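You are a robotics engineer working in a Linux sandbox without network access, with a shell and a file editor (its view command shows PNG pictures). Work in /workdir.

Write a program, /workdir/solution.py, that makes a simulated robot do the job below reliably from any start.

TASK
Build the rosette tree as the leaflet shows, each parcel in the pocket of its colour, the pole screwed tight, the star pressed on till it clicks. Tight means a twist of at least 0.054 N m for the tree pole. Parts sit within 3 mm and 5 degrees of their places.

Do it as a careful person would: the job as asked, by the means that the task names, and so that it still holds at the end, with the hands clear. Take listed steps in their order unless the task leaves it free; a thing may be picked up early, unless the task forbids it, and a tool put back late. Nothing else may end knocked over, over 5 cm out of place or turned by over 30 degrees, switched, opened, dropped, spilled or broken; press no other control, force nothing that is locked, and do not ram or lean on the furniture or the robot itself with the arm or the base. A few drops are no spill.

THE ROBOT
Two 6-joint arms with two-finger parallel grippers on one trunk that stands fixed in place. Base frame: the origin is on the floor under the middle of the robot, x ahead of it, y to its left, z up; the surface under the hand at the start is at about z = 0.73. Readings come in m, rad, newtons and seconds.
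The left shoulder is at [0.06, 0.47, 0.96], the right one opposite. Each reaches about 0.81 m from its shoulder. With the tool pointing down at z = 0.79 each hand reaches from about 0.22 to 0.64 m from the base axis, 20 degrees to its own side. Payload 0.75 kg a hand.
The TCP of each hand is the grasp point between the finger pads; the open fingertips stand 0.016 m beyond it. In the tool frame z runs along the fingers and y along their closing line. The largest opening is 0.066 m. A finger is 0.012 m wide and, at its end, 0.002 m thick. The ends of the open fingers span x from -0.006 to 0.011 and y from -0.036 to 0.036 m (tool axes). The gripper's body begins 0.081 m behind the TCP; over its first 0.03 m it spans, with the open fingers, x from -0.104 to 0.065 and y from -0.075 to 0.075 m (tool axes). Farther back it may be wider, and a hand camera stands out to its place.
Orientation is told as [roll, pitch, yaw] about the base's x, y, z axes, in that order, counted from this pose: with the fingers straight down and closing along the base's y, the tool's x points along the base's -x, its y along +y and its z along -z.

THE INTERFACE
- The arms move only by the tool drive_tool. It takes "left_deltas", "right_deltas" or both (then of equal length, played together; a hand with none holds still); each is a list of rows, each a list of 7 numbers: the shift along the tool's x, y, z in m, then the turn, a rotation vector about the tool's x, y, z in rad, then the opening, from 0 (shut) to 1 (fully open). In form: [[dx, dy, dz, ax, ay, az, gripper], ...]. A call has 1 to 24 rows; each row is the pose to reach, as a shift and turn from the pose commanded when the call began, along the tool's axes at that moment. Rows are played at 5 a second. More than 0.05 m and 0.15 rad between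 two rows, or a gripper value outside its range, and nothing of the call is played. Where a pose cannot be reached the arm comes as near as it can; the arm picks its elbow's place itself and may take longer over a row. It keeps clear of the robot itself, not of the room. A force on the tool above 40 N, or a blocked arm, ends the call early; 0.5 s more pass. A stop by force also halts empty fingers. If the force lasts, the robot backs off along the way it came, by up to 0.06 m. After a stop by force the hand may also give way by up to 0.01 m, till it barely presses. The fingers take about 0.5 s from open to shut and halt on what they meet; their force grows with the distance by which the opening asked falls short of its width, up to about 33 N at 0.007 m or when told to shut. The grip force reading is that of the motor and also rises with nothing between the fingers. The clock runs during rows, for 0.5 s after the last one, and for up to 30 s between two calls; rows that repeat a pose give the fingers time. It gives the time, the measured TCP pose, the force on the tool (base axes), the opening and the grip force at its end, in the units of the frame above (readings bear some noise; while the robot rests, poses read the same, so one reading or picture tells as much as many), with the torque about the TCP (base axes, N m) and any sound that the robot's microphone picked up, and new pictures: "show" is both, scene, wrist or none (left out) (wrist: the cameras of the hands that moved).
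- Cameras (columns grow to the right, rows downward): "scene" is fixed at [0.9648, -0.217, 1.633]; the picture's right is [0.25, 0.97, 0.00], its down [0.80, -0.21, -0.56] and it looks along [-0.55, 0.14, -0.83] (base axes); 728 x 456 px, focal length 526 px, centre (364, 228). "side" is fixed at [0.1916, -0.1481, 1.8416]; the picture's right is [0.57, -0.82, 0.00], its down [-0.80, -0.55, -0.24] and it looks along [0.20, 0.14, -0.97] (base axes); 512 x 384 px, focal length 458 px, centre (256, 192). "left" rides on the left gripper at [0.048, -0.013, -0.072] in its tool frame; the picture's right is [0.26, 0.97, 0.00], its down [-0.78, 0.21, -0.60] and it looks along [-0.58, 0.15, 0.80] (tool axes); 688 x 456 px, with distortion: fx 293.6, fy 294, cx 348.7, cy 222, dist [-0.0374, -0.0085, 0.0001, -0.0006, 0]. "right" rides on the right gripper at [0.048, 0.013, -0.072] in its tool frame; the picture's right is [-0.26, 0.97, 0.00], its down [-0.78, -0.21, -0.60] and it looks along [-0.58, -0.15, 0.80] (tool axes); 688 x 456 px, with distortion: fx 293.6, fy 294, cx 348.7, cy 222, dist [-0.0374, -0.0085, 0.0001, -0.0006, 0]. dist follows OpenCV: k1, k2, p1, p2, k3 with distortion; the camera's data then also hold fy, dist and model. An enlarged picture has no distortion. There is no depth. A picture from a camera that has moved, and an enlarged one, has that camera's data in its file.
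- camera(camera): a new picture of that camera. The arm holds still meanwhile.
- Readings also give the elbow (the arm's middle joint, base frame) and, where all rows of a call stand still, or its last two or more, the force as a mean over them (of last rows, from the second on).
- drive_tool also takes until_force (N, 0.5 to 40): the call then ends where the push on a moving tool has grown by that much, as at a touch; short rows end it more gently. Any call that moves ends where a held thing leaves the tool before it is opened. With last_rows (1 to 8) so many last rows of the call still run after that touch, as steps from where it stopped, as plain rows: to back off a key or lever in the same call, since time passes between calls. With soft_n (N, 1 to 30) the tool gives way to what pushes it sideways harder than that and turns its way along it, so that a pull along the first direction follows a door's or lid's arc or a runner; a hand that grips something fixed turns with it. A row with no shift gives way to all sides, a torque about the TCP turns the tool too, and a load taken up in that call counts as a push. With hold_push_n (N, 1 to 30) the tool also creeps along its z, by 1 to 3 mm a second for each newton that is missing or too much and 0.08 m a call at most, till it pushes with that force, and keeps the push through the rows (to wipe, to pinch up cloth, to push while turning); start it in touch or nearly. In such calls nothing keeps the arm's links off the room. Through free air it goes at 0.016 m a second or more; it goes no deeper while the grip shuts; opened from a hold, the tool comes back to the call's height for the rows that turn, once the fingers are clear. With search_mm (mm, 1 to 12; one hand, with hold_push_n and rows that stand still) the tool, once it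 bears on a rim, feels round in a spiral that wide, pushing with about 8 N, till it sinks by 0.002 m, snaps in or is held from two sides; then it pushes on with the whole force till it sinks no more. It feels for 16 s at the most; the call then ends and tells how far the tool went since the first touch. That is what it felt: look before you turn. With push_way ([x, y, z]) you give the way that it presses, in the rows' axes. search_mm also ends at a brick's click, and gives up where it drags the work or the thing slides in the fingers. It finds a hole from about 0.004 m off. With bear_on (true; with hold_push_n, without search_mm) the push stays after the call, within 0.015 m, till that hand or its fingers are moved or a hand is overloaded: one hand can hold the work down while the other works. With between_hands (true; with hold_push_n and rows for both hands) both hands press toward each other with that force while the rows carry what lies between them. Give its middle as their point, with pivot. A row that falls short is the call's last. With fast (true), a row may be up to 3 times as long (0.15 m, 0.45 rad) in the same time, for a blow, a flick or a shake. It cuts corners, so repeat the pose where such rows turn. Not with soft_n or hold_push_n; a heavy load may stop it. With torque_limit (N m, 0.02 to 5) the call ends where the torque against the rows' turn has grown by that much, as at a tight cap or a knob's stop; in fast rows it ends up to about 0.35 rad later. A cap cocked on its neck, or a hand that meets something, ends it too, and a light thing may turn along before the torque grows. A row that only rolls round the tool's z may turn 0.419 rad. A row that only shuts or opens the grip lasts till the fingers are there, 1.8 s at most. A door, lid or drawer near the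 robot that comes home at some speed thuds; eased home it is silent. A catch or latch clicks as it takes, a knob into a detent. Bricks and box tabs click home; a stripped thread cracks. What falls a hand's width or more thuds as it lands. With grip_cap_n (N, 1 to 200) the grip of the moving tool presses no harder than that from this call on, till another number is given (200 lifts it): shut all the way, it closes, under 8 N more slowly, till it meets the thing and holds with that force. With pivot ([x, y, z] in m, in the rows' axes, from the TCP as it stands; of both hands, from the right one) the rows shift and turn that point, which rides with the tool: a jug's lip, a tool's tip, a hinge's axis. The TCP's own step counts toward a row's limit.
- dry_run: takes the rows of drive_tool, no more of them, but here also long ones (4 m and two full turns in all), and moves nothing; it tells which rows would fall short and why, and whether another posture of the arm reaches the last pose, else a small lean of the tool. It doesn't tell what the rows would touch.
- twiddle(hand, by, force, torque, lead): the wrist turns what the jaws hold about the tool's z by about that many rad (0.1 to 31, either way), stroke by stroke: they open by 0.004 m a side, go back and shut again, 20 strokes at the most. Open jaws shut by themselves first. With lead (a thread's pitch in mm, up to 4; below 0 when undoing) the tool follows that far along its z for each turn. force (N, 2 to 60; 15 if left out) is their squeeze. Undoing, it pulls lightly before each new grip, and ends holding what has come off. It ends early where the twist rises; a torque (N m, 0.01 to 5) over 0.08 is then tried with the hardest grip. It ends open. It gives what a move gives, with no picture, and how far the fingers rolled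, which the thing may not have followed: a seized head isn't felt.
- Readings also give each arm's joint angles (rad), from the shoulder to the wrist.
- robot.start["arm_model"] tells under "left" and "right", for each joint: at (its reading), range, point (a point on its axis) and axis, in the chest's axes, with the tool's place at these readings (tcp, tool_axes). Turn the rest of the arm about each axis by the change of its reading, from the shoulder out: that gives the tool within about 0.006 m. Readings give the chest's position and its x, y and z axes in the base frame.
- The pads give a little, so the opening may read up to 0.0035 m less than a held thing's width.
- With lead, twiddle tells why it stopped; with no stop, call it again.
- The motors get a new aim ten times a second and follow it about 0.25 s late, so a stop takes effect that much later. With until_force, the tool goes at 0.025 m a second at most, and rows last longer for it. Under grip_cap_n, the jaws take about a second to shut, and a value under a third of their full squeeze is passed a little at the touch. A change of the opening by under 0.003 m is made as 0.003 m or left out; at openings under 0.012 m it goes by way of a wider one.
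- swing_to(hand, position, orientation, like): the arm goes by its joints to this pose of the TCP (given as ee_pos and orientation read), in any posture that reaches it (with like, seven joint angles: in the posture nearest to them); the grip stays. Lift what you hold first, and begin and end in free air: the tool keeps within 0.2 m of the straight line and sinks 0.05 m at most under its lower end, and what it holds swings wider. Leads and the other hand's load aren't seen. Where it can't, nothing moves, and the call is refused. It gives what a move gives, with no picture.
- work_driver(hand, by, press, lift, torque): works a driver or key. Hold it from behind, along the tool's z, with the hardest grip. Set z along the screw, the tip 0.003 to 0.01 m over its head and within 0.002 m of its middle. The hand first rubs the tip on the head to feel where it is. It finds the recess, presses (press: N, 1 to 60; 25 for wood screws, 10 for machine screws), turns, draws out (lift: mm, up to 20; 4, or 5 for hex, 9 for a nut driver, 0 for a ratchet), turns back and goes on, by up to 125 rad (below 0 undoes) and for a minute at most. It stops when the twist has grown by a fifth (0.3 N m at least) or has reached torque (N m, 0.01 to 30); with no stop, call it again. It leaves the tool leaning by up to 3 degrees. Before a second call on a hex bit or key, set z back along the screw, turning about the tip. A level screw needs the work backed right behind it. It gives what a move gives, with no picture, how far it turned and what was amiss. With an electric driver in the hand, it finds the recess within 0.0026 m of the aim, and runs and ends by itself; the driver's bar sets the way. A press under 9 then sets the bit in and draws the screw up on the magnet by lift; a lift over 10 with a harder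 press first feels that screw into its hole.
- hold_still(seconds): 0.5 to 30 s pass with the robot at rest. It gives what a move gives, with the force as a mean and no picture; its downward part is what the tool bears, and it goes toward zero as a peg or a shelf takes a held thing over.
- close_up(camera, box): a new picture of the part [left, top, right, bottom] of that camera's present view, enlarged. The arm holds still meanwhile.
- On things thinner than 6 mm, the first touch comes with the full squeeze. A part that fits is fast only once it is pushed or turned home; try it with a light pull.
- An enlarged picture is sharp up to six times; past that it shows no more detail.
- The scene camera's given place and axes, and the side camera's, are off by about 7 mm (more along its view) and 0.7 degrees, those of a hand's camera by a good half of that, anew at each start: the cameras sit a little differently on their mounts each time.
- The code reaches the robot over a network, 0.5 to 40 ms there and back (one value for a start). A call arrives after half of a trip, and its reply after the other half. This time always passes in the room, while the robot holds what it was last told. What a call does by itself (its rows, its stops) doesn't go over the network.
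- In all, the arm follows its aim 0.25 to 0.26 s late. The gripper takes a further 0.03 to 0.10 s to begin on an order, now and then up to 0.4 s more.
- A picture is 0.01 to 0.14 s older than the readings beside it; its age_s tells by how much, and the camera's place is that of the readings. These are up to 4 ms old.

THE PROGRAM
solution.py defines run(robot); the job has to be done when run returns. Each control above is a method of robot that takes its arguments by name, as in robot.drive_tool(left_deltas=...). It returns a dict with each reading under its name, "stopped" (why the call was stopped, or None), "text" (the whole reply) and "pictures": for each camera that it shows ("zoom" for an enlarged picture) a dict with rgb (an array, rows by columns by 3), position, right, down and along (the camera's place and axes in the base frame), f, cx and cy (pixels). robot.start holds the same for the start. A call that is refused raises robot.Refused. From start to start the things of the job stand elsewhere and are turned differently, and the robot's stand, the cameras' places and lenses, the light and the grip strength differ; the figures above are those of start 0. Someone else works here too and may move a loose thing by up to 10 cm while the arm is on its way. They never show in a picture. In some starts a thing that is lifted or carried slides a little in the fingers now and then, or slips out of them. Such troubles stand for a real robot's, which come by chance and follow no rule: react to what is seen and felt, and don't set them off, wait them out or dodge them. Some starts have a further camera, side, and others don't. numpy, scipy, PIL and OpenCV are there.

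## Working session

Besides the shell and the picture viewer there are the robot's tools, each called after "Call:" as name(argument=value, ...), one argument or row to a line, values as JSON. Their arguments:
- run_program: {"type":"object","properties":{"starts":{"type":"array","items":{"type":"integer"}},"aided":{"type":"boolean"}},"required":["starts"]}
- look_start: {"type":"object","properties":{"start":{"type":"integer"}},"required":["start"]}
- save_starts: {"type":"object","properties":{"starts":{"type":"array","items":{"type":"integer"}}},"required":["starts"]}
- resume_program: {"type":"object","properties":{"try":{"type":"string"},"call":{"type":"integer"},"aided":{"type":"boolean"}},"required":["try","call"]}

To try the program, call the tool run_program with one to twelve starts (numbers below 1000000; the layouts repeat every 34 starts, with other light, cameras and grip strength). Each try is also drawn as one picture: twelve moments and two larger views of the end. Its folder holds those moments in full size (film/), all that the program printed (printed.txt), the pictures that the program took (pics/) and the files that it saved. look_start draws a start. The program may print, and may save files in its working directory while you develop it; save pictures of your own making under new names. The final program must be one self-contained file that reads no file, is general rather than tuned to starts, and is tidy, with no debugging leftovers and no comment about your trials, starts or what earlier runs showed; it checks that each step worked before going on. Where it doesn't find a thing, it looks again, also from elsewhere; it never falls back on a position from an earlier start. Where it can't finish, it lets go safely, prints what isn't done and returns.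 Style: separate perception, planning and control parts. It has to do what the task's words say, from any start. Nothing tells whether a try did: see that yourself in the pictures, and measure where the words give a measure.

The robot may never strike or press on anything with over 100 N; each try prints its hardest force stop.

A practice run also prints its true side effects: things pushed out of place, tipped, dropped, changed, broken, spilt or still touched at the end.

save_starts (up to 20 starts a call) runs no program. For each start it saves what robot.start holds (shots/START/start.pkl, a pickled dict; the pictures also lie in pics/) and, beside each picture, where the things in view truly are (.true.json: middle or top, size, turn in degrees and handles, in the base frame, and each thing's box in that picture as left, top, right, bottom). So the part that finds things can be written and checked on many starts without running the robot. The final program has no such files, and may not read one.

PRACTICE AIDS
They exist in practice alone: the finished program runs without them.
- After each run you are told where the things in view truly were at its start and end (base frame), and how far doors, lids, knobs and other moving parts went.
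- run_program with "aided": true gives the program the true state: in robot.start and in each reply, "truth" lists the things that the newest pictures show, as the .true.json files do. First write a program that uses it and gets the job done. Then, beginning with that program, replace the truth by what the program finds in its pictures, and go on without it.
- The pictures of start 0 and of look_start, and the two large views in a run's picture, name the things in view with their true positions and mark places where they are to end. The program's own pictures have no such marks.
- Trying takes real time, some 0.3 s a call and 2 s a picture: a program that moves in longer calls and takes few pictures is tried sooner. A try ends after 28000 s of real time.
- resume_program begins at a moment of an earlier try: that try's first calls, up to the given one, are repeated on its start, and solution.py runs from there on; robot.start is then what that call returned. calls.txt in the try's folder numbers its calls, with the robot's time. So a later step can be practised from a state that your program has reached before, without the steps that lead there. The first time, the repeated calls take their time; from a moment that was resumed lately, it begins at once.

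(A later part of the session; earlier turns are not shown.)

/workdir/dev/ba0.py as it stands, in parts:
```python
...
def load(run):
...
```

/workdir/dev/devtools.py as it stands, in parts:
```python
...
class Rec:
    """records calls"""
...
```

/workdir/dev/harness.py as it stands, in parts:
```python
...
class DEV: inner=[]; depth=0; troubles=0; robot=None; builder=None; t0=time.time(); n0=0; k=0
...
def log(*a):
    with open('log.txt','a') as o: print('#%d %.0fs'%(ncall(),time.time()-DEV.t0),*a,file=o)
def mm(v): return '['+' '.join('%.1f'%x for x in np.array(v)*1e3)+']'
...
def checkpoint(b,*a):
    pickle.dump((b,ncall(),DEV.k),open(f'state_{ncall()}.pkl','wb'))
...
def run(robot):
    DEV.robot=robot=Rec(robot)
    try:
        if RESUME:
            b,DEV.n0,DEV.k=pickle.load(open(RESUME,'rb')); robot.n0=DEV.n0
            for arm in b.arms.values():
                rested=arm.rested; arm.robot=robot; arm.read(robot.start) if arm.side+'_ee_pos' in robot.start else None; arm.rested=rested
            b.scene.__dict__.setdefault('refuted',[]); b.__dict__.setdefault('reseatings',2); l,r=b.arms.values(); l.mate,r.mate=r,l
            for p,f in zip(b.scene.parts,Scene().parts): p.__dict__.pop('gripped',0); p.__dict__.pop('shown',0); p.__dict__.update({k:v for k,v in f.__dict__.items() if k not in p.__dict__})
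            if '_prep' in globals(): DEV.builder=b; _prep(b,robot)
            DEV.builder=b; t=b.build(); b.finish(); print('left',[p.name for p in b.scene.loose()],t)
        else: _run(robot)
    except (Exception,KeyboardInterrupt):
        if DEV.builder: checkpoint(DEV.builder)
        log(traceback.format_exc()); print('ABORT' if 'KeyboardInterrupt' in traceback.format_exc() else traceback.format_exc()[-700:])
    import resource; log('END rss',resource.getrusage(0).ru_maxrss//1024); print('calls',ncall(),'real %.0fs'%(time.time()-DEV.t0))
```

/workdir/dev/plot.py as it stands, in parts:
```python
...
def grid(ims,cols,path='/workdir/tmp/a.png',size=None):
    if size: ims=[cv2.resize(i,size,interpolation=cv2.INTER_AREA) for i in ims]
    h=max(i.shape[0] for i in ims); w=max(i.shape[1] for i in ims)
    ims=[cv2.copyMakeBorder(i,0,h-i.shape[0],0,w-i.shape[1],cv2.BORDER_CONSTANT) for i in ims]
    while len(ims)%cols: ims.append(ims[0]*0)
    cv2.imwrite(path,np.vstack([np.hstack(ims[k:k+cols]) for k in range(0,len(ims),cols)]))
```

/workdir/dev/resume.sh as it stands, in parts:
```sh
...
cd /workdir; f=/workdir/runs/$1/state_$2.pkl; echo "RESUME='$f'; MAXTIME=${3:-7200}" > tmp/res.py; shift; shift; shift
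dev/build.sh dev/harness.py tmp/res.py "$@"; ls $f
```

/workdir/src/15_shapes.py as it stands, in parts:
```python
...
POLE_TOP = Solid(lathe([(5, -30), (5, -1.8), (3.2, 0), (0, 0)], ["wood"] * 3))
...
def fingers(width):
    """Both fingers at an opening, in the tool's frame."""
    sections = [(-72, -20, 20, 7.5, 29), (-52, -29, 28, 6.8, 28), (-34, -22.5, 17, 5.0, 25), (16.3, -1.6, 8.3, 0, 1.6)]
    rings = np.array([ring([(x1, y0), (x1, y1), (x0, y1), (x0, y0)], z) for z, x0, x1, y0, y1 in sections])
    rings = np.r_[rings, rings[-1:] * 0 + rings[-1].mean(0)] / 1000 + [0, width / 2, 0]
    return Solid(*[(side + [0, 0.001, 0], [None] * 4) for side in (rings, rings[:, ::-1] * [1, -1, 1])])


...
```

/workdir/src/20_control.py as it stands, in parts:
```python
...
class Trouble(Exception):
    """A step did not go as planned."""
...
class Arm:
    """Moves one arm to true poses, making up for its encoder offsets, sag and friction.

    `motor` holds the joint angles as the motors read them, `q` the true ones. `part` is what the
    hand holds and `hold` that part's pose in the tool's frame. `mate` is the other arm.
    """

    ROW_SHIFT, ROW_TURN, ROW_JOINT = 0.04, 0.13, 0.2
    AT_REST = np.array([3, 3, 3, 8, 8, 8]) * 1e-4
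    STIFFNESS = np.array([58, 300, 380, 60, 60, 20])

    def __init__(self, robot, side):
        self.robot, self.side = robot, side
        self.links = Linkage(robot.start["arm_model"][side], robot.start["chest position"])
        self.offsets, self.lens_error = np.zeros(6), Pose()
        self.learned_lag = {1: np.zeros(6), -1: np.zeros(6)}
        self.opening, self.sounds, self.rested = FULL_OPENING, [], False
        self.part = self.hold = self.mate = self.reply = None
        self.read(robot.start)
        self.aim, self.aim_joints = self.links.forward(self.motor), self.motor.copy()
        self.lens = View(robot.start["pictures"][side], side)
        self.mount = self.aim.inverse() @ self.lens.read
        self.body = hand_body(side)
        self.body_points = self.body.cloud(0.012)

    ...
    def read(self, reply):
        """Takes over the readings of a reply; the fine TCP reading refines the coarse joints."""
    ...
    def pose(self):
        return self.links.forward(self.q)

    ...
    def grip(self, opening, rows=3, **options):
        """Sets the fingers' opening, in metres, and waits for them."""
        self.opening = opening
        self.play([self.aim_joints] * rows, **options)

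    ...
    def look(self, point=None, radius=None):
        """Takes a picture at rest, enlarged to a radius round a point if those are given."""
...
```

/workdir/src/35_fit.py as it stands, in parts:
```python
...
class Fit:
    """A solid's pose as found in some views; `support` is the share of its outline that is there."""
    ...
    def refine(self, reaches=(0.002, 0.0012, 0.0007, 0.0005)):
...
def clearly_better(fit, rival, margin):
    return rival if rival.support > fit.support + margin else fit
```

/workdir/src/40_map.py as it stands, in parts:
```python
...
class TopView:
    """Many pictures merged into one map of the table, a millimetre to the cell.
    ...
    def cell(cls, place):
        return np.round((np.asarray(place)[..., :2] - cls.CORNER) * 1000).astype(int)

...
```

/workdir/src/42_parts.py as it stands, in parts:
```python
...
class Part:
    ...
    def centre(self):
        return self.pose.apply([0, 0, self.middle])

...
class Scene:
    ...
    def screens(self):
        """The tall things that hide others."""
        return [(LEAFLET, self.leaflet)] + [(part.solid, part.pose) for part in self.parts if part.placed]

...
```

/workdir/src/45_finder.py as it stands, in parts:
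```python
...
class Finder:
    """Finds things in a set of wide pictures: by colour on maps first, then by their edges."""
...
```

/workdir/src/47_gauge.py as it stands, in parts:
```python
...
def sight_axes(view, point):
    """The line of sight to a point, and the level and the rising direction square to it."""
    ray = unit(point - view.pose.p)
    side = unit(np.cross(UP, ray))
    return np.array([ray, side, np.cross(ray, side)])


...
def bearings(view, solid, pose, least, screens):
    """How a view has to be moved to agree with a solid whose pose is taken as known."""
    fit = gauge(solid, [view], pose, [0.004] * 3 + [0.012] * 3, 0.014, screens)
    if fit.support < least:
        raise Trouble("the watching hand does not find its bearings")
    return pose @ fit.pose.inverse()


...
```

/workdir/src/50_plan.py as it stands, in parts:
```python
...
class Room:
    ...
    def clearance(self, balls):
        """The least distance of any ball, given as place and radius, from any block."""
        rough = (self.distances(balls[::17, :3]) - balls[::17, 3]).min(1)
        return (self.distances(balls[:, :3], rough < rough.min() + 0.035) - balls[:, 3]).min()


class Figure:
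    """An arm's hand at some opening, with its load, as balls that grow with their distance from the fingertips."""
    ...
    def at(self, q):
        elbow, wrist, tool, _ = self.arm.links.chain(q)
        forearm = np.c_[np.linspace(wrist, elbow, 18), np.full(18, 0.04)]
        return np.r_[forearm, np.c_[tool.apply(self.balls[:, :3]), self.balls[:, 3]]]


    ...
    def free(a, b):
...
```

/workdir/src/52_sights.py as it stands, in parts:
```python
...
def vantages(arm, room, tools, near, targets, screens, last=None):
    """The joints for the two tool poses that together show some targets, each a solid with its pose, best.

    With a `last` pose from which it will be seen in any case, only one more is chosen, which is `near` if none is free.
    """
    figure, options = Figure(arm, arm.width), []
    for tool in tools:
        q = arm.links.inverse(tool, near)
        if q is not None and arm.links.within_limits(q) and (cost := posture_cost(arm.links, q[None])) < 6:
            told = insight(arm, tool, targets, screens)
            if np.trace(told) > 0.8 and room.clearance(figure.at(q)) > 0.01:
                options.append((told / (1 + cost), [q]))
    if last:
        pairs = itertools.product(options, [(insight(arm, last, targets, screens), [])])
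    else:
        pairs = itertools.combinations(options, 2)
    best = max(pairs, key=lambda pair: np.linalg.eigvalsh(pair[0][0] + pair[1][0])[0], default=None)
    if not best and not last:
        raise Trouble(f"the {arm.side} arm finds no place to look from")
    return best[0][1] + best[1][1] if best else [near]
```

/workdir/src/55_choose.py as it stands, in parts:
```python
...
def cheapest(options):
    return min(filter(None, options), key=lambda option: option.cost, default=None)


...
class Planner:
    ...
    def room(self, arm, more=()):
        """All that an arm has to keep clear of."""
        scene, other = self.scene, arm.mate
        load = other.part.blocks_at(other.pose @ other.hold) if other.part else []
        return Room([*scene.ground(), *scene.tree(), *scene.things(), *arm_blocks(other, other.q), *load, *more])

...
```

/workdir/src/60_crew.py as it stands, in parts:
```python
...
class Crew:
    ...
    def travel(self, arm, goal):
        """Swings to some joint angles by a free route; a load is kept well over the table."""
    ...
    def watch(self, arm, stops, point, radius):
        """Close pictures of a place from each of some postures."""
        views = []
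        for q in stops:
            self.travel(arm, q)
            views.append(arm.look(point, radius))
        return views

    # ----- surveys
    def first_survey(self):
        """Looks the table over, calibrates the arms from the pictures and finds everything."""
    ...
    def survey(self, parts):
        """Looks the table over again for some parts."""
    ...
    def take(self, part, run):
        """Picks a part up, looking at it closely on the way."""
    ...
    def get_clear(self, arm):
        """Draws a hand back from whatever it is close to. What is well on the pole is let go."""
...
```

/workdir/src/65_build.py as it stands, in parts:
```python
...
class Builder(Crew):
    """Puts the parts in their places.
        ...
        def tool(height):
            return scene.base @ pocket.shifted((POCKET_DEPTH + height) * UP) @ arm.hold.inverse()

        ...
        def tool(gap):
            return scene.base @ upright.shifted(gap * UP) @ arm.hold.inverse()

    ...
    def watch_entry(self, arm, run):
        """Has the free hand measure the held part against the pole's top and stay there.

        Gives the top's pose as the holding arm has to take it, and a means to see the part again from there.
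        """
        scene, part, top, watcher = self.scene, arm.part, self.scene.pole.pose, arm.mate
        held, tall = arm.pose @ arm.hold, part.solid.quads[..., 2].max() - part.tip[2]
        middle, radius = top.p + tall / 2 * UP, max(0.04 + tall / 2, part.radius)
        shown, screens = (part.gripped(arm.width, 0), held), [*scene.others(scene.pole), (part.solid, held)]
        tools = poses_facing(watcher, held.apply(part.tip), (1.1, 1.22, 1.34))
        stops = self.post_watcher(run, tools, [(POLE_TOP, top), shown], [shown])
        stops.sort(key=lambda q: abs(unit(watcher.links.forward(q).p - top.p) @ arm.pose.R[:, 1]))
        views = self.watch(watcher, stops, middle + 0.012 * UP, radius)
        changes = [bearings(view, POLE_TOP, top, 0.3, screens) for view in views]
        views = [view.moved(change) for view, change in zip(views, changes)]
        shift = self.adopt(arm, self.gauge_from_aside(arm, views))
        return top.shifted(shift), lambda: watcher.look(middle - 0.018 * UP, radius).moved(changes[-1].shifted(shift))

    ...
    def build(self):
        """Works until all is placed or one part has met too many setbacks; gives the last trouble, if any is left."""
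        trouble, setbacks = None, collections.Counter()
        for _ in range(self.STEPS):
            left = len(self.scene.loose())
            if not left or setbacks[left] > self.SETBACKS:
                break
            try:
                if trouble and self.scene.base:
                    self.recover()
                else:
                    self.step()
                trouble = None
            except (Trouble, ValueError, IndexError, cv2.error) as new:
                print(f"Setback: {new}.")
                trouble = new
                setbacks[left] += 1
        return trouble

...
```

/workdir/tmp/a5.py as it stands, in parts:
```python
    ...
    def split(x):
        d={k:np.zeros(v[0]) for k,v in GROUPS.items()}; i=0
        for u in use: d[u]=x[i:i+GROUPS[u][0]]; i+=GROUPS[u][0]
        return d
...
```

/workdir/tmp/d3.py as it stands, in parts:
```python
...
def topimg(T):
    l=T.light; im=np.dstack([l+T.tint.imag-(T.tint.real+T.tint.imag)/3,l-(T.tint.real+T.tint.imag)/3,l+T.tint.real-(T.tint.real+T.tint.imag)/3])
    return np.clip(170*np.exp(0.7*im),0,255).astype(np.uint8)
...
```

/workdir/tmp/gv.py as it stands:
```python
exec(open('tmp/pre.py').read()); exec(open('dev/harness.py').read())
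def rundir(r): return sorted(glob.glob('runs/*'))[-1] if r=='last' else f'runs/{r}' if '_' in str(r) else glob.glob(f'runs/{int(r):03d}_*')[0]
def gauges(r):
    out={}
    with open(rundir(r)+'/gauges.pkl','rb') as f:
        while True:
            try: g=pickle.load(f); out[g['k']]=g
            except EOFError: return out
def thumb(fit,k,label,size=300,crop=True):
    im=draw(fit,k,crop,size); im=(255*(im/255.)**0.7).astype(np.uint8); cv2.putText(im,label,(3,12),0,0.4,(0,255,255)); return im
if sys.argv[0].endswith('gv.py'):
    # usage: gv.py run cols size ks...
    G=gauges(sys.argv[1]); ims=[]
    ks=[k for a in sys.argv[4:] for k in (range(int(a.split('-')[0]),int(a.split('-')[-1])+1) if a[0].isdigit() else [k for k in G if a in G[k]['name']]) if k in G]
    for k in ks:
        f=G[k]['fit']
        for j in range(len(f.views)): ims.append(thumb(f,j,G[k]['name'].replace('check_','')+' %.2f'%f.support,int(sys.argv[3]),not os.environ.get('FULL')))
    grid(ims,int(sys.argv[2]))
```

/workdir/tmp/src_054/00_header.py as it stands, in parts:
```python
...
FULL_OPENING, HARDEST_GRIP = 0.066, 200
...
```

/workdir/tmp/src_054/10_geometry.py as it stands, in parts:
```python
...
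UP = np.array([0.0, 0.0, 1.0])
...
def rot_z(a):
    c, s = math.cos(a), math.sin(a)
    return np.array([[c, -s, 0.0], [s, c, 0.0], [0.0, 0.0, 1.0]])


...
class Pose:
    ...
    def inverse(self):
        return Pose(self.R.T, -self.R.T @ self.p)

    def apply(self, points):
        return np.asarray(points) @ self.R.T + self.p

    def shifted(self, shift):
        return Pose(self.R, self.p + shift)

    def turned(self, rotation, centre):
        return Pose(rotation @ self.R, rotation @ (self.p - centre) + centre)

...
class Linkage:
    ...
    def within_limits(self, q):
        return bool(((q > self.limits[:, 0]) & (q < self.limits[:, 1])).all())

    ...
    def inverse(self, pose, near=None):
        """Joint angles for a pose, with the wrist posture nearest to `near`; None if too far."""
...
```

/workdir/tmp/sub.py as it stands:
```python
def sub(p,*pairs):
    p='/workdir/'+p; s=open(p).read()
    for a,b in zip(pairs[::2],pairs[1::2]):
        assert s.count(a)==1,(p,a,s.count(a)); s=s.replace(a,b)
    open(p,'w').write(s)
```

```bash
cd /workdir && cat src/40_map.py src/50_plan.py && sed -n 1,40p dev/devtools.py
```

```text
# =============================================================================================
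# Perception: the table seen from above
# =============================================================================================

def colour_cast(views):
    """One camera's colour cast, as logarithms, from the grey mat that fills the table's middle."""
    middle = np.stack(np.meshgrid(np.linspace(0.35, 0.6, 40), np.linspace(-0.25, 0.1, 60), MAT), -1)[:, :, 0]
    colours = []
    for view in views:
        pixels = view.project(middle)
        colours.append(sample(view.rgb, pixels)[sample(clear_share(view), pixels) > 127])
    colours = np.log(np.concatenate(colours) + 6.0)
    return np.median(colours - colours[:, 1:2], 0).astype(np.float32)


def clear_share(view, screens=()):
    """An image that fades from 255 to 0 towards the picture's border and towards what screens it."""
    clear = np.pad(np.ones((view.size[1] - 2, view.size[0] - 2), np.uint8), 1)
    for solid, pose in [*view.screens, *screens]:
        quads = pose.apply(solid.quads)
        ahead = ((quads - view.pose.p) @ view.pose.R[:, 2] > 0.005).all(1)
        for quad in view.project(quads[ahead]):
            cv2.fillConvexPoly(clear, quad.astype(np.int32), 0)
    return np.uint8(255 * np.clip((cv2.distanceTransform(clear, cv2.DIST_L2, 3) - 4) / 40, 0, 1) ** 2)


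def kernel(radius, inner=-1):
    """Offsets, as complex numbers, and weights that average over a disc or a ring of cells."""
    steps = np.arange(-int(radius), int(radius) + 1)
    offsets = steps[:, None] + 1j * steps
    within = (abs(offsets) <= radius) & (abs(offsets) > inner)
    return offsets, (within / within.sum()).astype(np.float32)


def mean_within(image, radius, inner=-1):
    return cv2.filter2D(image, -1, kernel(radius, inner)[1])


class TopView:
    """Many pictures merged into one map of the table, a millimetre to the cell.

    Colours are logarithms, counted from those of the mat: `tint` has red over green as its real
    and blue over green as its imaginary part. Things are sharp at the height that it is made for.
    """

    CORNER, SHAPE, COARSE = np.array([0.14, -0.70]), (720, 1280), 8
    TINTS = {"red": 0.8 + 0.08j, "blue": -0.27 + 0.46j, "green": -0.6 - 0.3j, "gold": 0.27 - 0.9j,
             "brown": 0.31 - 0.28j, "wood": 0.15 - 0.21j}

    def __init__(self, layers, height):
        """Each layer is a view with its clear share and the logarithm of the mat's colour in it."""
        rows, columns = (np.arange(0, n, self.COARSE) + (self.COARSE - 1) / 2 for n in self.SHAPE)
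        xy = self.place(np.stack(np.meshgrid(rows, columns, indexing="ij"), -1))
        points = np.concatenate([xy, np.full(xy.shape[:2] + (1,), height)], -1)
        colours, total = np.zeros(self.SHAPE + (3,), np.float32), np.full(self.SHAPE, 1e-4, np.float32)
        for view, clear, grey in layers:
            rays = points - view.pose.p
            distance = np.linalg.norm(rays, axis=2)
            pixels = self.fine(view.project(points))
            weight = sample(clear, pixels) * self.fine((rays[..., 2] / distance) ** 6 / distance ** 3 / 255)
            logarithm = cv2.LUT(view.rgb, np.float32(np.log(np.arange(256) + 6)[None, :, None] - grey))
            colours += sample(logarithm, pixels) * weight[..., None]
            total += weight
        red, green, blue = np.moveaxis(colours / total[..., None], -1, 0)
        self.light, self.tint = (red + green + blue) / 3, red - green + 1j * (blue - green)
        self.seen = total > 0.01

    def fine(self, grid):
        return cv2.resize(grid.astype(np.float32), self.SHAPE[::-1])

    @classmethod
    def place(cls, cell):
        return cls.CORNER + np.asarray(cell) / 1000

    @classmethod
    def cell(cls, place):
        return np.round((np.asarray(place)[..., :2] - cls.CORNER) * 1000).astype(int)

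    def share(self, colour):
        """How much of each cell has a colour."""
        relative = self.tint / np.complex64(self.TINTS[colour])
        share = np.clip(relative.real, 0, 1) * np.exp(-(np.angle(relative) / 0.45) ** 2)
        return share * np.clip(-2.5 * self.light - 0.75, 0, 1) if colour == "brown" else share

    def holes(self):
        """How much each cell looks like the dark bore of a light hub."""
        return np.clip(mean_within(self.light, 10, 7) - mean_within(self.light, 4), 0, 0.4)

    def rim(self, place, radius):
        """How much the colour changes across most of a circle."""
        angles = np.arange(180).reshape(18, 10) * np.pi / 90
        circle = np.stack([np.sin(angles), np.cos(angles)], -1)
        layers = self.light / 3, self.tint.real.copy(), self.tint.imag.copy()
        inner, outer = (np.array([sample(layer, self.cell(place)[::-1] + (1000 * radius + offset) * circle).mean(1)
                                  for layer in layers]) for offset in (-6, 6))
        return np.median(np.linalg.norm(inner - outer, axis=0))

    def spokes(self, radius, inner):
        """How well the brightness in a ring round each cell runs in straight lines to that cell."""
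        light = cv2.GaussianBlur(self.light, (0, 0), 0.8)
        slope = (cv2.Sobel(light, -1, 0, 1) + 1j * cv2.Sobel(light, -1, 1, 0)) ** 2
        grain = cv2.GaussianBlur(np.dstack([slope.real, slope.imag, abs(slope)]), (0, 0), 1.5)
        offsets, weights = kernel(radius, inner)
        across = -np.exp(2j * np.angle(offsets)) * weights
        return sum(cv2.filter2D(grain[..., k] / (grain[..., 2] + 0.004), -1, part.astype(np.float32))
                   for k, part in enumerate((across.real, across.imag)))
# =============================================================================================
# Planning: free room and routes
# =============================================================================================

class Room:
    """Blocks to keep clear of, each given with its frame."""

    def __init__(self, blocks):
        poses = [frame @ middle for frame, (middle, _, _) in blocks]
        self.R, self.p = np.array([pose.R for pose in poses]), np.array([pose.p for pose in poses])
        self.half, self.corner = (np.array([shape[k] for _, shape in blocks]) for k in (1, 2))

    def distances(self, points, which=slice(None)):
        corner = self.corner[which, None]
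        x, y, z = np.moveaxis(np.abs((points - self.p[which, None]) @ self.R[which]) - self.half[which, None], 2, 0)
        x, y = x + corner, y + corner
        side = np.hypot(np.maximum(x, 0), np.maximum(y, 0)) + np.minimum(np.maximum(x, y), 0) - corner
        return np.hypot(np.maximum(side, 0), np.maximum(z, 0)) + np.minimum(np.maximum(side, z), 0)

    def clearance(self, balls):
        """The least distance of any ball, given as place and radius, from any block."""
        rough = (self.distances(balls[::17, :3]) - balls[::17, 3]).min(1)
        return (self.distances(balls[:, :3], rough < rough.min() + 0.035) - balls[:, 3]).min()


class Figure:
    """An arm's hand at some opening, with its load, as balls that grow with their distance from the fingertips."""

    def __init__(self, arm, opening, loaded=False):
        self.arm = arm
        points = [arm.body_points, fingers(opening).cloud(0.006)]
        if loaded and arm.part:
            points.append(arm.hold.apply(arm.part.solid.cloud(0.009)))
        points = np.concatenate(points)
        self.balls = np.c_[points, 0.035 * np.maximum(np.linalg.norm(points - [0, 0, 0.012], axis=1) - 0.025, 0)]

    def at(self, q):
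        elbow, wrist, tool, _ = self.arm.links.chain(q)
        forearm = np.c_[np.linspace(wrist, elbow, 18), np.full(18, 0.04)]
        return np.r_[forearm, np.c_[tool.apply(self.balls[:, :3]), self.balls[:, 3]]]


def arm_blocks(arm, q):
    """An arm as an obstacle for the other one."""
    elbow, wrist, tool, _ = arm.links.chain(q)
    return [(tool, block(35, 60, -75, 17, 25)), (tool @ Pose(None, [-0.024, 0, 0]), block(90, 75, -230, -70, 30)),
            (Pose(rot_between(UP, unit(elbow - wrist)), wrist), drum(45, -30, 330))]


def joint_runs(links, poses):
    """The joint angles along some poses, for each posture of the wrist that gets through them all."""
    for roll in (0.0, np.pi):
        run = [np.full(6, roll)]
        for pose in poses:
            run.append(links.inverse(pose, run[-1]))
            if run[-1] is None:
                return
        run = np.array(run[1:])
        if links.within_limits(run) and (np.abs(np.diff(run, axis=0)) < 1).all():
            yield run


def posture_cost(links, run):
    """Grows as the arm nears its full stretch, the shoulder its stop or the wrist its straight pose."""
    stretch = np.linalg.norm(np.array([links.chain(q)[1] for q in run]) - links.shoulder, axis=1).max()
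    bend = np.abs(run[:, 4]).min() * (np.ptp(np.sign(run[:, 4])) == 0)
    if stretch > 0.598 or bend < 0.12:
        return np.inf
    stoop = run[:, 1].max() - links.limits[1, 1]
    strains = np.array([(stretch - 0.56) / 0.022, (0.5 - bend) / 0.2, stoop / 0.04 + 2])
    return (np.maximum(strains, 0) ** 2).sum() + 0.05 * (run[0, 3] ** 2 + run[0, 5] ** 2)


def detours(links, q):
    """Postures round about one: with the tool drawn back or put forth, aside and up, and with the arm folded."""
    tool, axes = links.forward(q), np.array([-level(q[0]), level(q[0] + np.pi / 2), UP])
    shifts = itertools.product((-0.06, 0, 0.06, 0.16), (-0.05, 0, 0.05), (0, 0.04, 0.1, 0.2))
    postures = [links.inverse(tool.shifted(np.array(shift) @ axes), q) for shift in shifts]
    postures.append(np.r_[q[0], -0.55, 1.7, q[3:]])
    return [q for q in postures if q is not None and links.within_limits(q)]


def route(figure, room, start, goal, brink=-np.inf, margin=0.02):
    """Joint waypoints from one posture to another that keep clear of the room, by a smaller margin if need be.

    Where it can be done, the tool stays beyond x = `brink`, or makes for there.
    """
    links, lever = figure.arm.links, np.array([0.6, 0.6, 0.45, 0.2, 0.3, 0.13])
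    ends = [(q, room.clearance(figure.at(q)), links.forward(q).p[0]) for q in (start, goal)]

    def length(a, b):
        return np.linalg.norm((b - a) * lever, axis=-1)

    def spare(q):
        need = min(margin, *(min(clear, 0.7 * clear) - 0.001 + 0.12 * length(q, end) for end, clear, _ in ends))
        nearest = min(brink, *(ahead - 0.01 + 0.15 * length(q, end) for end, _, ahead in ends))
        return min(room.clearance(figure.at(q)) - need, links.forward(q).p[0] - nearest)

    def free(a, b):
        gone, whole = 0.0, length(a, b)
        while gone < whole:
            left = spare(a + (b - a) * gone / whole)
            if left < 0:
                return False
            gone += max(0.006, 0.6 * left)
        return True

    if free(start, goal):
        return [goal]
    stops = np.array([start, goal] + [q for q in detours(links, start) + detours(links, goal) if spare(q) > 0])
    costs, tried = length(stops[:, None], stops) + 0.05, set()
    while True:
        total, before = dijkstra(costs, indices=1, return_predecessors=True)
        if np.isinf(total[0]):
            if margin < 0.005:
                raise Trouble(f"no free route for the {figure.arm.side} arm")
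            return route(figure, room, start, goal, margin=margin if np.isfinite(brink) else margin / 2.2)
        way = [0]
        while way[-1] != 1:
            way.append(before[way[-1]])
        for i, j in set(zip(way, way[1:])) - tried:
            tried.add((i, j))
            if not free(stops[i], stops[j]):
                costs[i, j] = costs[j, i] = np.inf
        if np.isfinite(costs[way[:-1], way[1:]]).all():
            return stops[way[1:]]
import pickle, time, os, sys
np.set_printoptions(precision=4, suppress=True, linewidth=200)
class Rec:
    """records calls"""
    def __init__(s, robot): s._r=robot; s.start=robot.start; s.Refused=robot.Refused; s.log=[]; s.n=0; s.n0=0
    def __getattr__(s, name):
        f=getattr(s._r,name)
        def call(**kw):
            r=f(**kw); s.n+=1
            with open('calls.log','a') as o:
                o.write(f"#{s.n+s.n0} {name} "+str({k:(len(v) if k.endswith('deltas') else v) for k,v in kw.items()})[:200]+' | '+' ; '.join(l for l in r.get('text','').split('\n') if not l.startswith(('left_','right_','chest')))+'\n')
            return r
        return call
def view_pack(v):
    d={k:x for k,x in v.__dict__.items() if k not in('cache','screens')}
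    for k in list(d):
        if isinstance(d[k],Pose): d[k]=('pose',d[k].R,d[k].p)
    d['rgb']=cv2.imencode('.png',v.rgb)[1]
    return d
def view_unpack(d):
    v=View.__new__(View); v.__dict__.update({k:(Pose(x[1],x[2]) if isinstance(x,tuple) and len(x)==3 and isinstance(x[0],str) else x) for k,x in d.items()}); v.rgb=cv2.imdecode(d['rgb'],1); v.cache={}; v.screens=[(fingers(v.width),v.tool)] if hasattr(v,'width') else []; return v
def save_views(name, views, **extra): pickle.dump(dict(views=[view_pack(v) for v in views], **extra), open(name,'wb'))
def load_views(name):
    d=pickle.load(open(name,'rb')); d['views']=[view_unpack(v) for v in d['views']]; return d
```

```bash
cd /workdir && cat > tmp/ed.py <<'E'
exec(open('tmp/sub.py').read())
sub('src/47_gauge.py',
'''    if fit.support < least:
        raise Trouble("the watching hand does not find its bearings")
''','''    if fit.support < 0.6:
        shifts = np.mgrid[-8:9:2, -4:5:2].reshape(2, -1).T @ sight_axes(view, pose.p)[1:] / 1000
        rivals = [Fit(solid, [view], pose.shifted(shift), fit.spread, screens=screens).refine() for shift in shifts]
        fit = clearly_better(fit, max(rivals, key=lambda rival: rival.support), 0.06)
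    if fit.support < least:
        raise Trouble("the watching hand does not find its bearings")
''')
sub('src/65_build.py',
'bearings(view, POLE_TOP, top, 0.3, screens)','bearings(view, POLE_TOP, top, 0.4, screens)',
'''            if not left or setbacks[left] > self.SETBACKS:
                break
''','''            if not left or setbacks[left] > self.SETBACKS:
                break
            for arm in self.arms.values() if not setbacks[left] else ():
                arm.visits.clear()
''')
sub('src/60_crew.py',
'''            views.append(arm.look(point, radius))
''','''            views.append(arm.look(point, radius))
            arm.visits.append(arm.pose.p)
''')
sub('src/20_control.py',
'''    hand holds and `hold` that part's pose in the tool's frame. `mate` is the other arm.
''','''    hand holds and `hold` that part's pose in the tool's frame. `mate` is the other arm. `visits`
    lists the places from which it has looked while the present part has been giving trouble.
''',
"self.opening, self.sounds, self.rested = FULL_OPENING, [], False","self.opening, self.sounds, self.visits, self.rested = FULL_OPENING, [], [], False")
sub('src/52_sights.py',
'''                options.append((told / (1 + cost), [q]))
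''','''                visits = sum(math.exp(-(np.linalg.norm(tool.p - place) / 0.08) ** 2) for place in arm.visits)
                options.append((told / (1 + cost + 3 * max(0, visits - 1.2)), [q]))
''',
'''    With a `last` pose from which it will be seen in any case, only one more is chosen, which is `near` if none is free.
''','''    With a `last` pose from which it will be seen in any case, only one more is chosen, which is `near` if none is free.
    Places that have been tried again and again are shunned.
''')
sub('dev/harness.py',"arm.rested=rested\n","arm.rested=rested; arm.__dict__.setdefault('visits',[])\n")
E
python3 tmp/ed.py
cat > dev/drops.py <<'E'
def drop_one(b,part,rng,share=None):
    runs=[b.planner.take(arm,part,g,part.pose) for arm in b.arms.values() for g in part.grasps[::1 if part.kind!='parcel' else 7]]
    run=cheapest(runs)
    if not run: log('no take',part.name); return
    start=part.centre.copy(); b.take(part,run); arm=run.arm; base=b.scene.base
    goal=base.p+UP*(0.06 if part.kind=='parcel' else 0.26 if part.kind!='pole' else 0.05); s=rng.uniform(0.1,0.9) if share is None else share
    here=part.solid.middle*0+[0,0,part.middle]; now=(arm.pose@arm.hold).apply(here); p=now+(goal-now)*s; p[2]=now[2]+(goal[2]-now[2])*min(1,1.3*s)
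    for yaw in (0,0.3,-0.3,0.7,-0.7,1.2,-1.2):
        q=arm.links.inverse(arm.pose.turned(rot_z(yaw),now).shifted(p-now),arm.q)
        if q is not None and arm.links.within_limits(q) and b.planner.room(arm).clearance(Figure(arm,arm.width,True).at(q))>0.015: break
    else: q=arm.q
    b.travel(arm,q); at=(arm.pose@arm.hold).apply(here); arm.part=None; arm.grip(FULL_OPENING)
    print('DROP',part.name,mm(start),'->',mm(at)); log('DROP',part.name,mm(at)); return at
def run(robot):
    DEV.robot=robot=Rec(robot); b=DEV.builder=Builder(robot); b.first_survey(); S=b.scene
    rng=np.random.default_rng(int(abs(S.base.p[0])*1e6)); kinds=lambda k:[p for p in S.parts if p.kind==k and p.pose]
    todo=[*rng.choice(kinds('rosette'),2,replace=False),*rng.choice(kinds('bead'),2,replace=False),rng.choice(kinds('parcel')),*kinds('star'),*kinds('trunk'),S.pole]
    b.drops={}
    for part in todo:
        try: b.drops[S.parts.index(part)]=drop_one(b,part,rng)
        except Trouble as t:
            print('trouble',t)
            for arm in b.arms.values():
                with contextlib.suppress(Trouble): b.get_clear(arm); arm.part=None; arm.grip(FULL_OPENING)
    checkpoint(b); b.survey(S.parts); print('missing',[p.name for p in S.parts if not p.pose]); checkpoint(b)
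E
dev/build.sh dev/harness.py dev/drops.py; cp -r src tmp/src_056
```

```text
(no output)
```

Call:
run_program(
  starts=[104,107,110,113],
)

```text
start 104: the program ran to its end; ended at 385 s after 351 calls; force stops 0; side effects: none; picture: runs/056_start104/film.png
truly, at the start (base frame, m): red toy parcel middle [0.304, -0.143, 0.751], turned -95.0 degrees; blue toy parcel middle [0.337, 0.058, 0.751], turned 92.0 degrees; red toy parcel middle [0.341, -0.006, 0.751], turned 98.0 degrees; blue toy parcel middle [0.611, -0.047, 0.751], turned -10.0 degrees; tree trunk middle [0.627, 0.187, 0.764], turned -17.0 degrees; giant green rosette middle [0.635, 0.319, 0.751], turned -116.0 degrees; red spacer bead middle [0.349, 0.302, 0.744], turned 139.0 degrees; huge cream rosette middle [0.601, -0.336, 0.751], turned 57.0 degrees; red spacer bead middle [0.474, 0.343, 0.74], turned 124.0 degrees; large green rosette middle [0.492, -0.167, 0.75], turned -90.0 degrees; red spacer bead middle [0.49, 0.411, 0.735], turned 88.0 degrees; medium cream rosette middle [0.492, 0.14, 0.75], turned -90.0 degrees; red spacer bead middle [0.412, 0.045, 0.744], turned -90.0 degrees; small green rosette middle [0.444, -0.352, 0.75], turned -143.0 degrees; red spacer bead middle [0.354, 0.103, 0.744], turned -29.0 degrees; little cream rosette middle [0.316, 0.17, 0.749], turned 178.0 degrees
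truly, at the end (base frame, m): red toy parcel middle [0.304, -0.143, 0.751], turned -95.0 degrees; blue toy parcel middle [0.337, 0.058, 0.751], turned 92.0 degrees; red toy parcel middle [0.341, -0.006, 0.751], turned 98.0 degrees; blue toy parcel middle [0.611, -0.047, 0.751], turned -10.0 degrees; tree trunk middle [0.608, 0.152, 0.764], turned -28.0 degrees; giant green rosette middle [0.635, 0.319, 0.751], turned -116.0 degrees; red spacer bead middle [0.349, 0.302, 0.744], turned 139.0 degrees; huge cream rosette middle [0.601, -0.336, 0.751], turned 57.0 degrees; red spacer bead middle [0.5, 0.255, 0.744], turned -19.0 degrees; large green rosette middle [0.492, -0.167, 0.75], turned -90.0 degrees; red spacer bead middle [0.49, 0.411, 0.735], turned 88.0 degrees; medium cream rosette middle [0.492, 0.14, 0.75], turned -90.0 degrees; red spacer bead middle [0.412, 0.045, 0.744], turned -90.0 degrees; small green rosette middle [0.444, -0.352, 0.75], turned -143.0 degrees; red spacer bead middle [0.378, 0.083, 0.744], turned -37.0 degrees; little cream rosette middle [0.478, 0.025, 0.771], turned -179.0 degrees
#117 ['heard: thud']
DROP little cream rosette [317.0 169.0 740.4] -> [481.8 25.4 1017.5]
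#140 ['heard: thud']
DROP tiny green rosette [328.6 -251.5 740.8] -> [503.4 -35.7 1019.0]
#161 ['heard: thud']
DROP red bead [355.1 103.1 741.9] -> [379.1 85.2 842.8]
DROP red bead [474.0 342.6 738.3] -> [478.8 286.2 841.1]
#204 ['heard: thud']
DROP gold star [411.0 -175.7 744.9] -> [434.8 -147.2 856.7]
#228 ['heard: thud']
DROP brown trunk [627.8 187.0 760.7] -> [607.3 153.2 864.2]
DROP wooden pole [608.4 -109.5 752.3] -> [575.8 -70.9 809.9]
missing ['wooden pole', 'tiny green rosette']

start 107: the program ran to its end; ended at 381 s after 358 calls; force stops 0; side effects: none; picture: runs/056_start107/film.png
truly, at the start (base frame, m): red toy parcel middle [0.36, -0.136, 0.751], turned 157.0 degrees; blue toy parcel middle [0.276, 0.049, 0.751], turned -32.0 degrees; red toy parcel middle [0.569, -0.052, 0.751], turned -116.0 degrees; blue toy parcel middle [0.545, -0.234, 0.751], turned 135.0 degrees; tree trunk middle [0.567, 0.004, 0.764], turned -104.0 degrees; giant green rosette middle [0.532, 0.202, 0.751], turned -90.0 degrees; red spacer bead middle [0.442, 0.367, 0.735], turned 123.0 degrees; huge cream rosette middle [0.571, -0.416, 0.749], turned -99.0 degrees; red spacer bead middle [0.367, 0.095, 0.744], turned 81.0 degrees; large green rosette middle [0.442, -0.217, 0.75], turned -90.0 degrees; red spacer bead middle [0.251, 0.173, 0.744], turned -5.0 degrees; medium cream rosette middle [0.442, 0.09, 0.75], turned -90.0 degrees; red spacer bead middle [0.256, -0.035, 0.744], turned -129.0 degrees; small green rosette middle [0.395, -0.4, 0.75], turned 68.0 degrees; red spacer bead middle [0.302, -0.008, 0.744], turned -50.0 degrees; little cream rosette middle [0.328, 0.219, 0.749], turned 49.0 degrees
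truly, at the end (base frame, m): red toy parcel middle [0.36, -0.136, 0.751], turned 157.0 degrees; blue toy parcel middle [0.276, 0.049, 0.751], turned -32.0 degrees; red toy parcel middle [0.569, -0.053, 0.751], turned -116.0 degrees; blue toy parcel middle [0.544, -0.234, 0.751], turned 135.0 degrees; tree trunk middle [0.581, -0.01, 0.751], turned -124.0 degrees; giant green rosette middle [0.532, 0.202, 0.751], turned -90.0 degrees; red spacer bead middle [0.442, 0.367, 0.735], turned 123.0 degrees; huge cream rosette middle [0.543, -0.313, 0.751], turned -99.0 degrees; red spacer bead middle [0.367, 0.095, 0.744], turned 81.0 degrees; large green rosette middle [0.442, -0.217, 0.75], turned -90.0 degrees; red spacer bead middle [0.251, 0.173, 0.744], turned -5.0 degrees; medium cream rosette middle [0.442, 0.09, 0.75], turned -90.0 degrees; red spacer bead middle [0.418, -0.053, 0.766], turned -169.0 degrees; small green rosette middle [0.395, -0.4, 0.75], turned 68.0 degrees; red spacer bead middle [0.335, -0.018, 0.744], turned -52.0 degrees; little cream rosette middle [0.453, -0.024, 0.771], turned 49.0 degrees
#115 ['heard: thud']
DROP little cream rosette [331.2 216.0 742.7] -> [453.4 -29.5 1017.1]
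#136 ['heard: thud']
DROP huge cream rosette [563.7 -423.4 743.2] -> [538.3 -319.6 886.3]
#155 ['heard: thud']
DROP red bead [301.3 -11.1 743.2] -> [333.7 -22.6 860.4]
#173 ['heard: thud']
DROP red bead [254.7 -37.4 743.7] -> [416.0 -59.1 1017.9]
DROP blue parcel [540.6 -241.3 749.5] -> [539.1 -241.4 808.7]
#217 ['heard: thud']
DROP gold star [259.5 -158.1 748.7] -> [347.3 -121.3 920.6]
#238 ['heard: thud']
DROP brown trunk [567.0 -3.1 761.8] -> [544.9 -17.1 884.9]
DROP wooden pole [554.3 -168.2 754.7] -> [516.7 -117.1 813.4]
missing []

start 110: the program ran to its end; ended at 380 s after 339 calls; force stops 0; side effects: none; picture: runs/056_start110/film.png
truly, at the start (base frame, m): red toy parcel middle [0.4, -0.055, 0.751], turned -57.0 degrees; blue toy parcel middle [0.314, 0.113, 0.751], turned -72.0 degrees; red toy parcel middle [0.301, 0.001, 0.751], turned -58.0 degrees; blue toy parcel middle [0.624, -0.02, 0.751], turned -53.0 degrees; tree trunk middle [0.576, 0.132, 0.764], turned 25.0 degrees; giant green rosette middle [0.637, 0.313, 0.751], turned 76.0 degrees; red spacer bead middle [0.47, 0.341, 0.74], turned 163.0 degrees; huge cream rosette middle [0.585, -0.364, 0.75], turned 128.0 degrees; red spacer bead middle [0.37, 0.238, 0.744], turned 103.0 degrees; large green rosette middle [0.507, -0.175, 0.75], turned 171.0 degrees; red spacer bead middle [0.421, 0.349, 0.735], turned 46.0 degrees; medium cream rosette middle [0.428, 0.133, 0.75], turned -177.0 degrees; red spacer bead middle [0.505, 0.109, 0.744], turned 51.0 degrees; small green rosette middle [0.439, -0.333, 0.75], turned 79.0 degrees; red spacer bead middle [0.346, 0.057, 0.744], turned -22.0 degrees; little cream rosette middle [0.331, 0.306, 0.749], turned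 -75.0 degrees
truly, at the end (base frame, m): 
DROP large green rosette [508.9 -173.0 744.3] -> [514.3 -108.2 915.0]
#133 ['heard: thud']
DROP tiny green rosette [351.9 -366.0 738.3] -> [451.2 -154.4 968.9]
#158 ['heard: thud']
DROP red bead [422.1 351.0 734.3] -> [479.9 133.7 967.8]
trouble the red bead is not where it was seen
DROP red parcel [302.5 2.3 750.0] -> [364.9 0.6 815.4]
DROP gold star [417.4 -213.5 748.6] -> [431.7 -189.0 841.9]
trouble the brown trunk is not where it was seen
DROP wooden pole [608.6 -108.3 754.8] -> [569.8 -61.0 812.1]
#241 ['heard: thud']
missing ['wooden pole']

start 113: the program ran to its end; ended at 404 s after 372 calls; force stops 0; side effects: none; picture: runs/056_start113/film.png
truly, at the start (base frame, m): red toy parcel middle [0.307, -0.022, 0.751], turned 82.0 degrees; blue toy parcel middle [0.366, 0.05, 0.751], turned -135.0 degrees; red toy parcel middle [0.507, 0.083, 0.751], turned -26.0 degrees; blue toy parcel middle [0.359, -0.054, 0.751], turned 130.0 degrees; tree trunk middle [0.562, 0.115, 0.764], turned -136.0 degrees; giant green rosette middle [0.637, 0.317, 0.751], turned -112.0 degrees; red spacer bead middle [0.322, 0.29, 0.744], turned 147.0 degrees; huge cream rosette middle [0.572, -0.349, 0.751], turned -60.0 degrees; red spacer bead middle [0.528, 0.196, 0.744], turned 49.0 degrees; large green rosette middle [0.492, -0.167, 0.75], turned -90.0 degrees; red spacer bead middle [0.416, 0.261, 0.744], turned -80.0 degrees; medium cream rosette middle [0.438, 0.375, 0.746], turned -178.0 degrees; red spacer bead middle [0.413, 0.081, 0.744], turned -95.0 degrees; small green rosette middle [0.424, -0.371, 0.747], turned -156.0 degrees; red spacer bead middle [0.434, -0.015, 0.744],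 turned -159.0 degrees; little cream rosette middle [0.397, 0.166, 0.749], turned -1.0 degrees
truly, at the end (base frame, m): red toy parcel middle [0.307, -0.022, 0.751], turned 82.0 degrees; blue toy parcel middle [0.5, -0.003, 0.773], turned -135.0 degrees; red toy parcel middle [0.507, 0.083, 0.751], turned -26.0 degrees; blue toy parcel middle [0.359, -0.054, 0.751], turned 130.0 degrees; tree trunk middle [0.536, 0.032, 0.786], turned -136.0 degrees; giant green rosette middle [0.637, 0.317, 0.751], turned -112.0 degrees; red spacer bead middle [0.322, 0.29, 0.744], turned 147.0 degrees; huge cream rosette middle [0.572, -0.349, 0.751], turned -60.0 degrees; red spacer bead middle [0.528, 0.196, 0.744], turned 49.0 degrees; large green rosette middle [0.492, -0.168, 0.75], turned -90.0 degrees; red spacer bead middle [0.47, 0.125, 0.744], turned -60.0 degrees; medium cream rosette middle [0.438, 0.375, 0.746], turned -178.0 degrees; red spacer bead middle [0.413, 0.081, 0.744], turned -95.0 degrees; small green rosette middle [0.508, -0.086, 0.767], turned -157.0 degrees; red spacer bead middle [0.434, -0.015, 0.744], turned -159.0 degrees; little cream rosette middle [0.397, 0.166, 0.749], turned -1.0 degrees
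#116 ['heard: thud']
DROP tiny green rosette [343.8 -257.1 743.2] -> [440.5 -121.1 961.8]
#138 ['heard: thud']
DROP small green rosette [420.6 -367.7 742.0] -> [502.8 -71.3 1022.0]
#159 ['heard: thud']
DROP red bead [404.0 -109.8 748.1] -> [478.9 -46.7 990.7]
#179 ['heard: thud']
DROP red bead [415.0 261.2 745.4] -> [467.1 126.5 947.7]
DROP blue parcel [364.0 50.6 755.1] -> [497.9 -1.5 823.5]
DROP gold star [333.8 -147.6 749.8] -> [334.1 -147.6 807.8]
#248 ['heard: thud']
DROP brown trunk [560.5 115.1 766.3] -> [534.0 34.1 993.0]
DROP wooden pole [605.5 -110.6 758.0] -> [574.8 -69.9 817.3]
missing ['wooden pole', 'small green rosette']
```

```bash
cd /workdir && ls runs/056_start104 runs/056_start104/film; cat > tmp/dv.py <<'E'
exec(open('tmp/d3.py').read())
def last_state(r,k=-1):
    fs=sorted(glob.glob(rundir(r)+'/state_*.pkl'),key=lambda f:int(f.split('_')[-1][:-4])); return pickle.load(open(fs[k],'rb'))[0]
def last_views(r,k=-1):
    fs=sorted(glob.glob(rundir(r)+'/survey_*.pkl'),key=lambda f:int(f.split('_')[-1][:-4])); V=pickle.load(open(fs[k],'rb'))
    for v in V: v.screens=[(fingers(v.width),v.tool)]
    return V
def marked(F,S,T=None):
    im=np.ascontiguousarray(topimg(T or F.low))
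    for p in S.parts:
        if p.pose: c=TopView.cell(p.centre); cv2.circle(im,(int(c[1]),int(c[0])),int(p.radius*1000)+3,(0,255,255),1)
    return im[60:560,250:1100]
if sys.argv[0].endswith('dv.py'):
    ims=[]
    for r in sys.argv[1:]:
        b=last_state(r); F=Finder(b.scene,last_views(r),b.casts,b.scene.screens()); ims.append(marked(F,b.scene))
        print(r,[(b.scene.parts[k].name,mm(b.scene.parts[k].centre),'%.2f'%b.scene.parts[k].pose.R[2,2]) if b.scene.parts[k].pose else b.scene.parts[k].name for k in b.drops])
    grid(ims,2)
E
python3 tmp/dv.py 056_start104 056_start107 056_start110 056_start113
```

```text
runs/056_start104:
calls.log
calls.txt
film
film.png
gauges.pkl
log.txt
nudges.pkl
pics
printed.txt
solution.py
state_253.pkl
state_351.pkl
survey_351.pkl
survey_94.pkl

runs/056_start104/film:
00_0s.png
01_22s.png
02_41s.png
03_64s.png
04_98s.png
05_125s.png
06_149s.png
07_188s.png
08_223s.png
09_277s.png
10_324s.png
11_385s.png
056_start104 [('little cream rosette', '[602.8 -53.9 741.4]', '1.00'), 'tiny green rosette', ('red bead', '[378.7 82.7 742.2]', '1.00'), ('red bead', '[500.5 255.5 741.0]', '1.00'), ('blue parcel', '[611.9 -46.3 747.6]', '1.00'), ('gold star', '[434.3 -142.1 746.3]', '-0.13'), ('brown trunk', '[608.7 152.2 760.8]', '1.00'), 'wooden pole']
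056_start107 [('little cream rosette', '[555.3 -68.1 743.6]', '1.00'), ('huge cream rosette', '[537.5 -320.0 744.5]', '1.00'), ('red bead', '[334.1 -22.3 743.2]', '1.00'), ('red bead', '[861.5 -534.0 734.2]', '1.00'), ('blue parcel', '[539.5 -241.6 749.1]', '1.00'), ('gold star', '[386.6 -52.4 747.7]', '-0.01'), ('brown trunk', '[580.4 -18.0 749.4]', '-0.00'), ('wooden pole', '[241.7 -34.4 746.0]', '1.00')]
056_start110 [('large green rosette', '[522.6 -114.0 744.7]', '1.00'), ('tiny green rosette', '[450.0 -152.2 741.4]', '1.00'), ('red bead', '[486.8 108.5 742.0]', '1.00'), ('red parcel', '[365.6 -0.8 749.9]', '1.00'), ('gold star', '[433.0 -185.2 748.6]', '-0.14'), 'wooden pole']
056_start113 [('tiny green rosette', '[440.7 -125.5 746.7]', '1.00'), 'small green rosette', ('red bead', '[468.8 125.1 745.8]', '1.00'), ('red bead', '[551.0 215.7 749.1]', '1.00'), ('blue parcel', '[498.4 -2.9 775.0]', '1.00'), ('gold star', '[333.5 -147.2 748.3]', '-0.13'), ('brown trunk', '[604.6 -109.1 765.9]', '1.00'), 'wooden pole']
```

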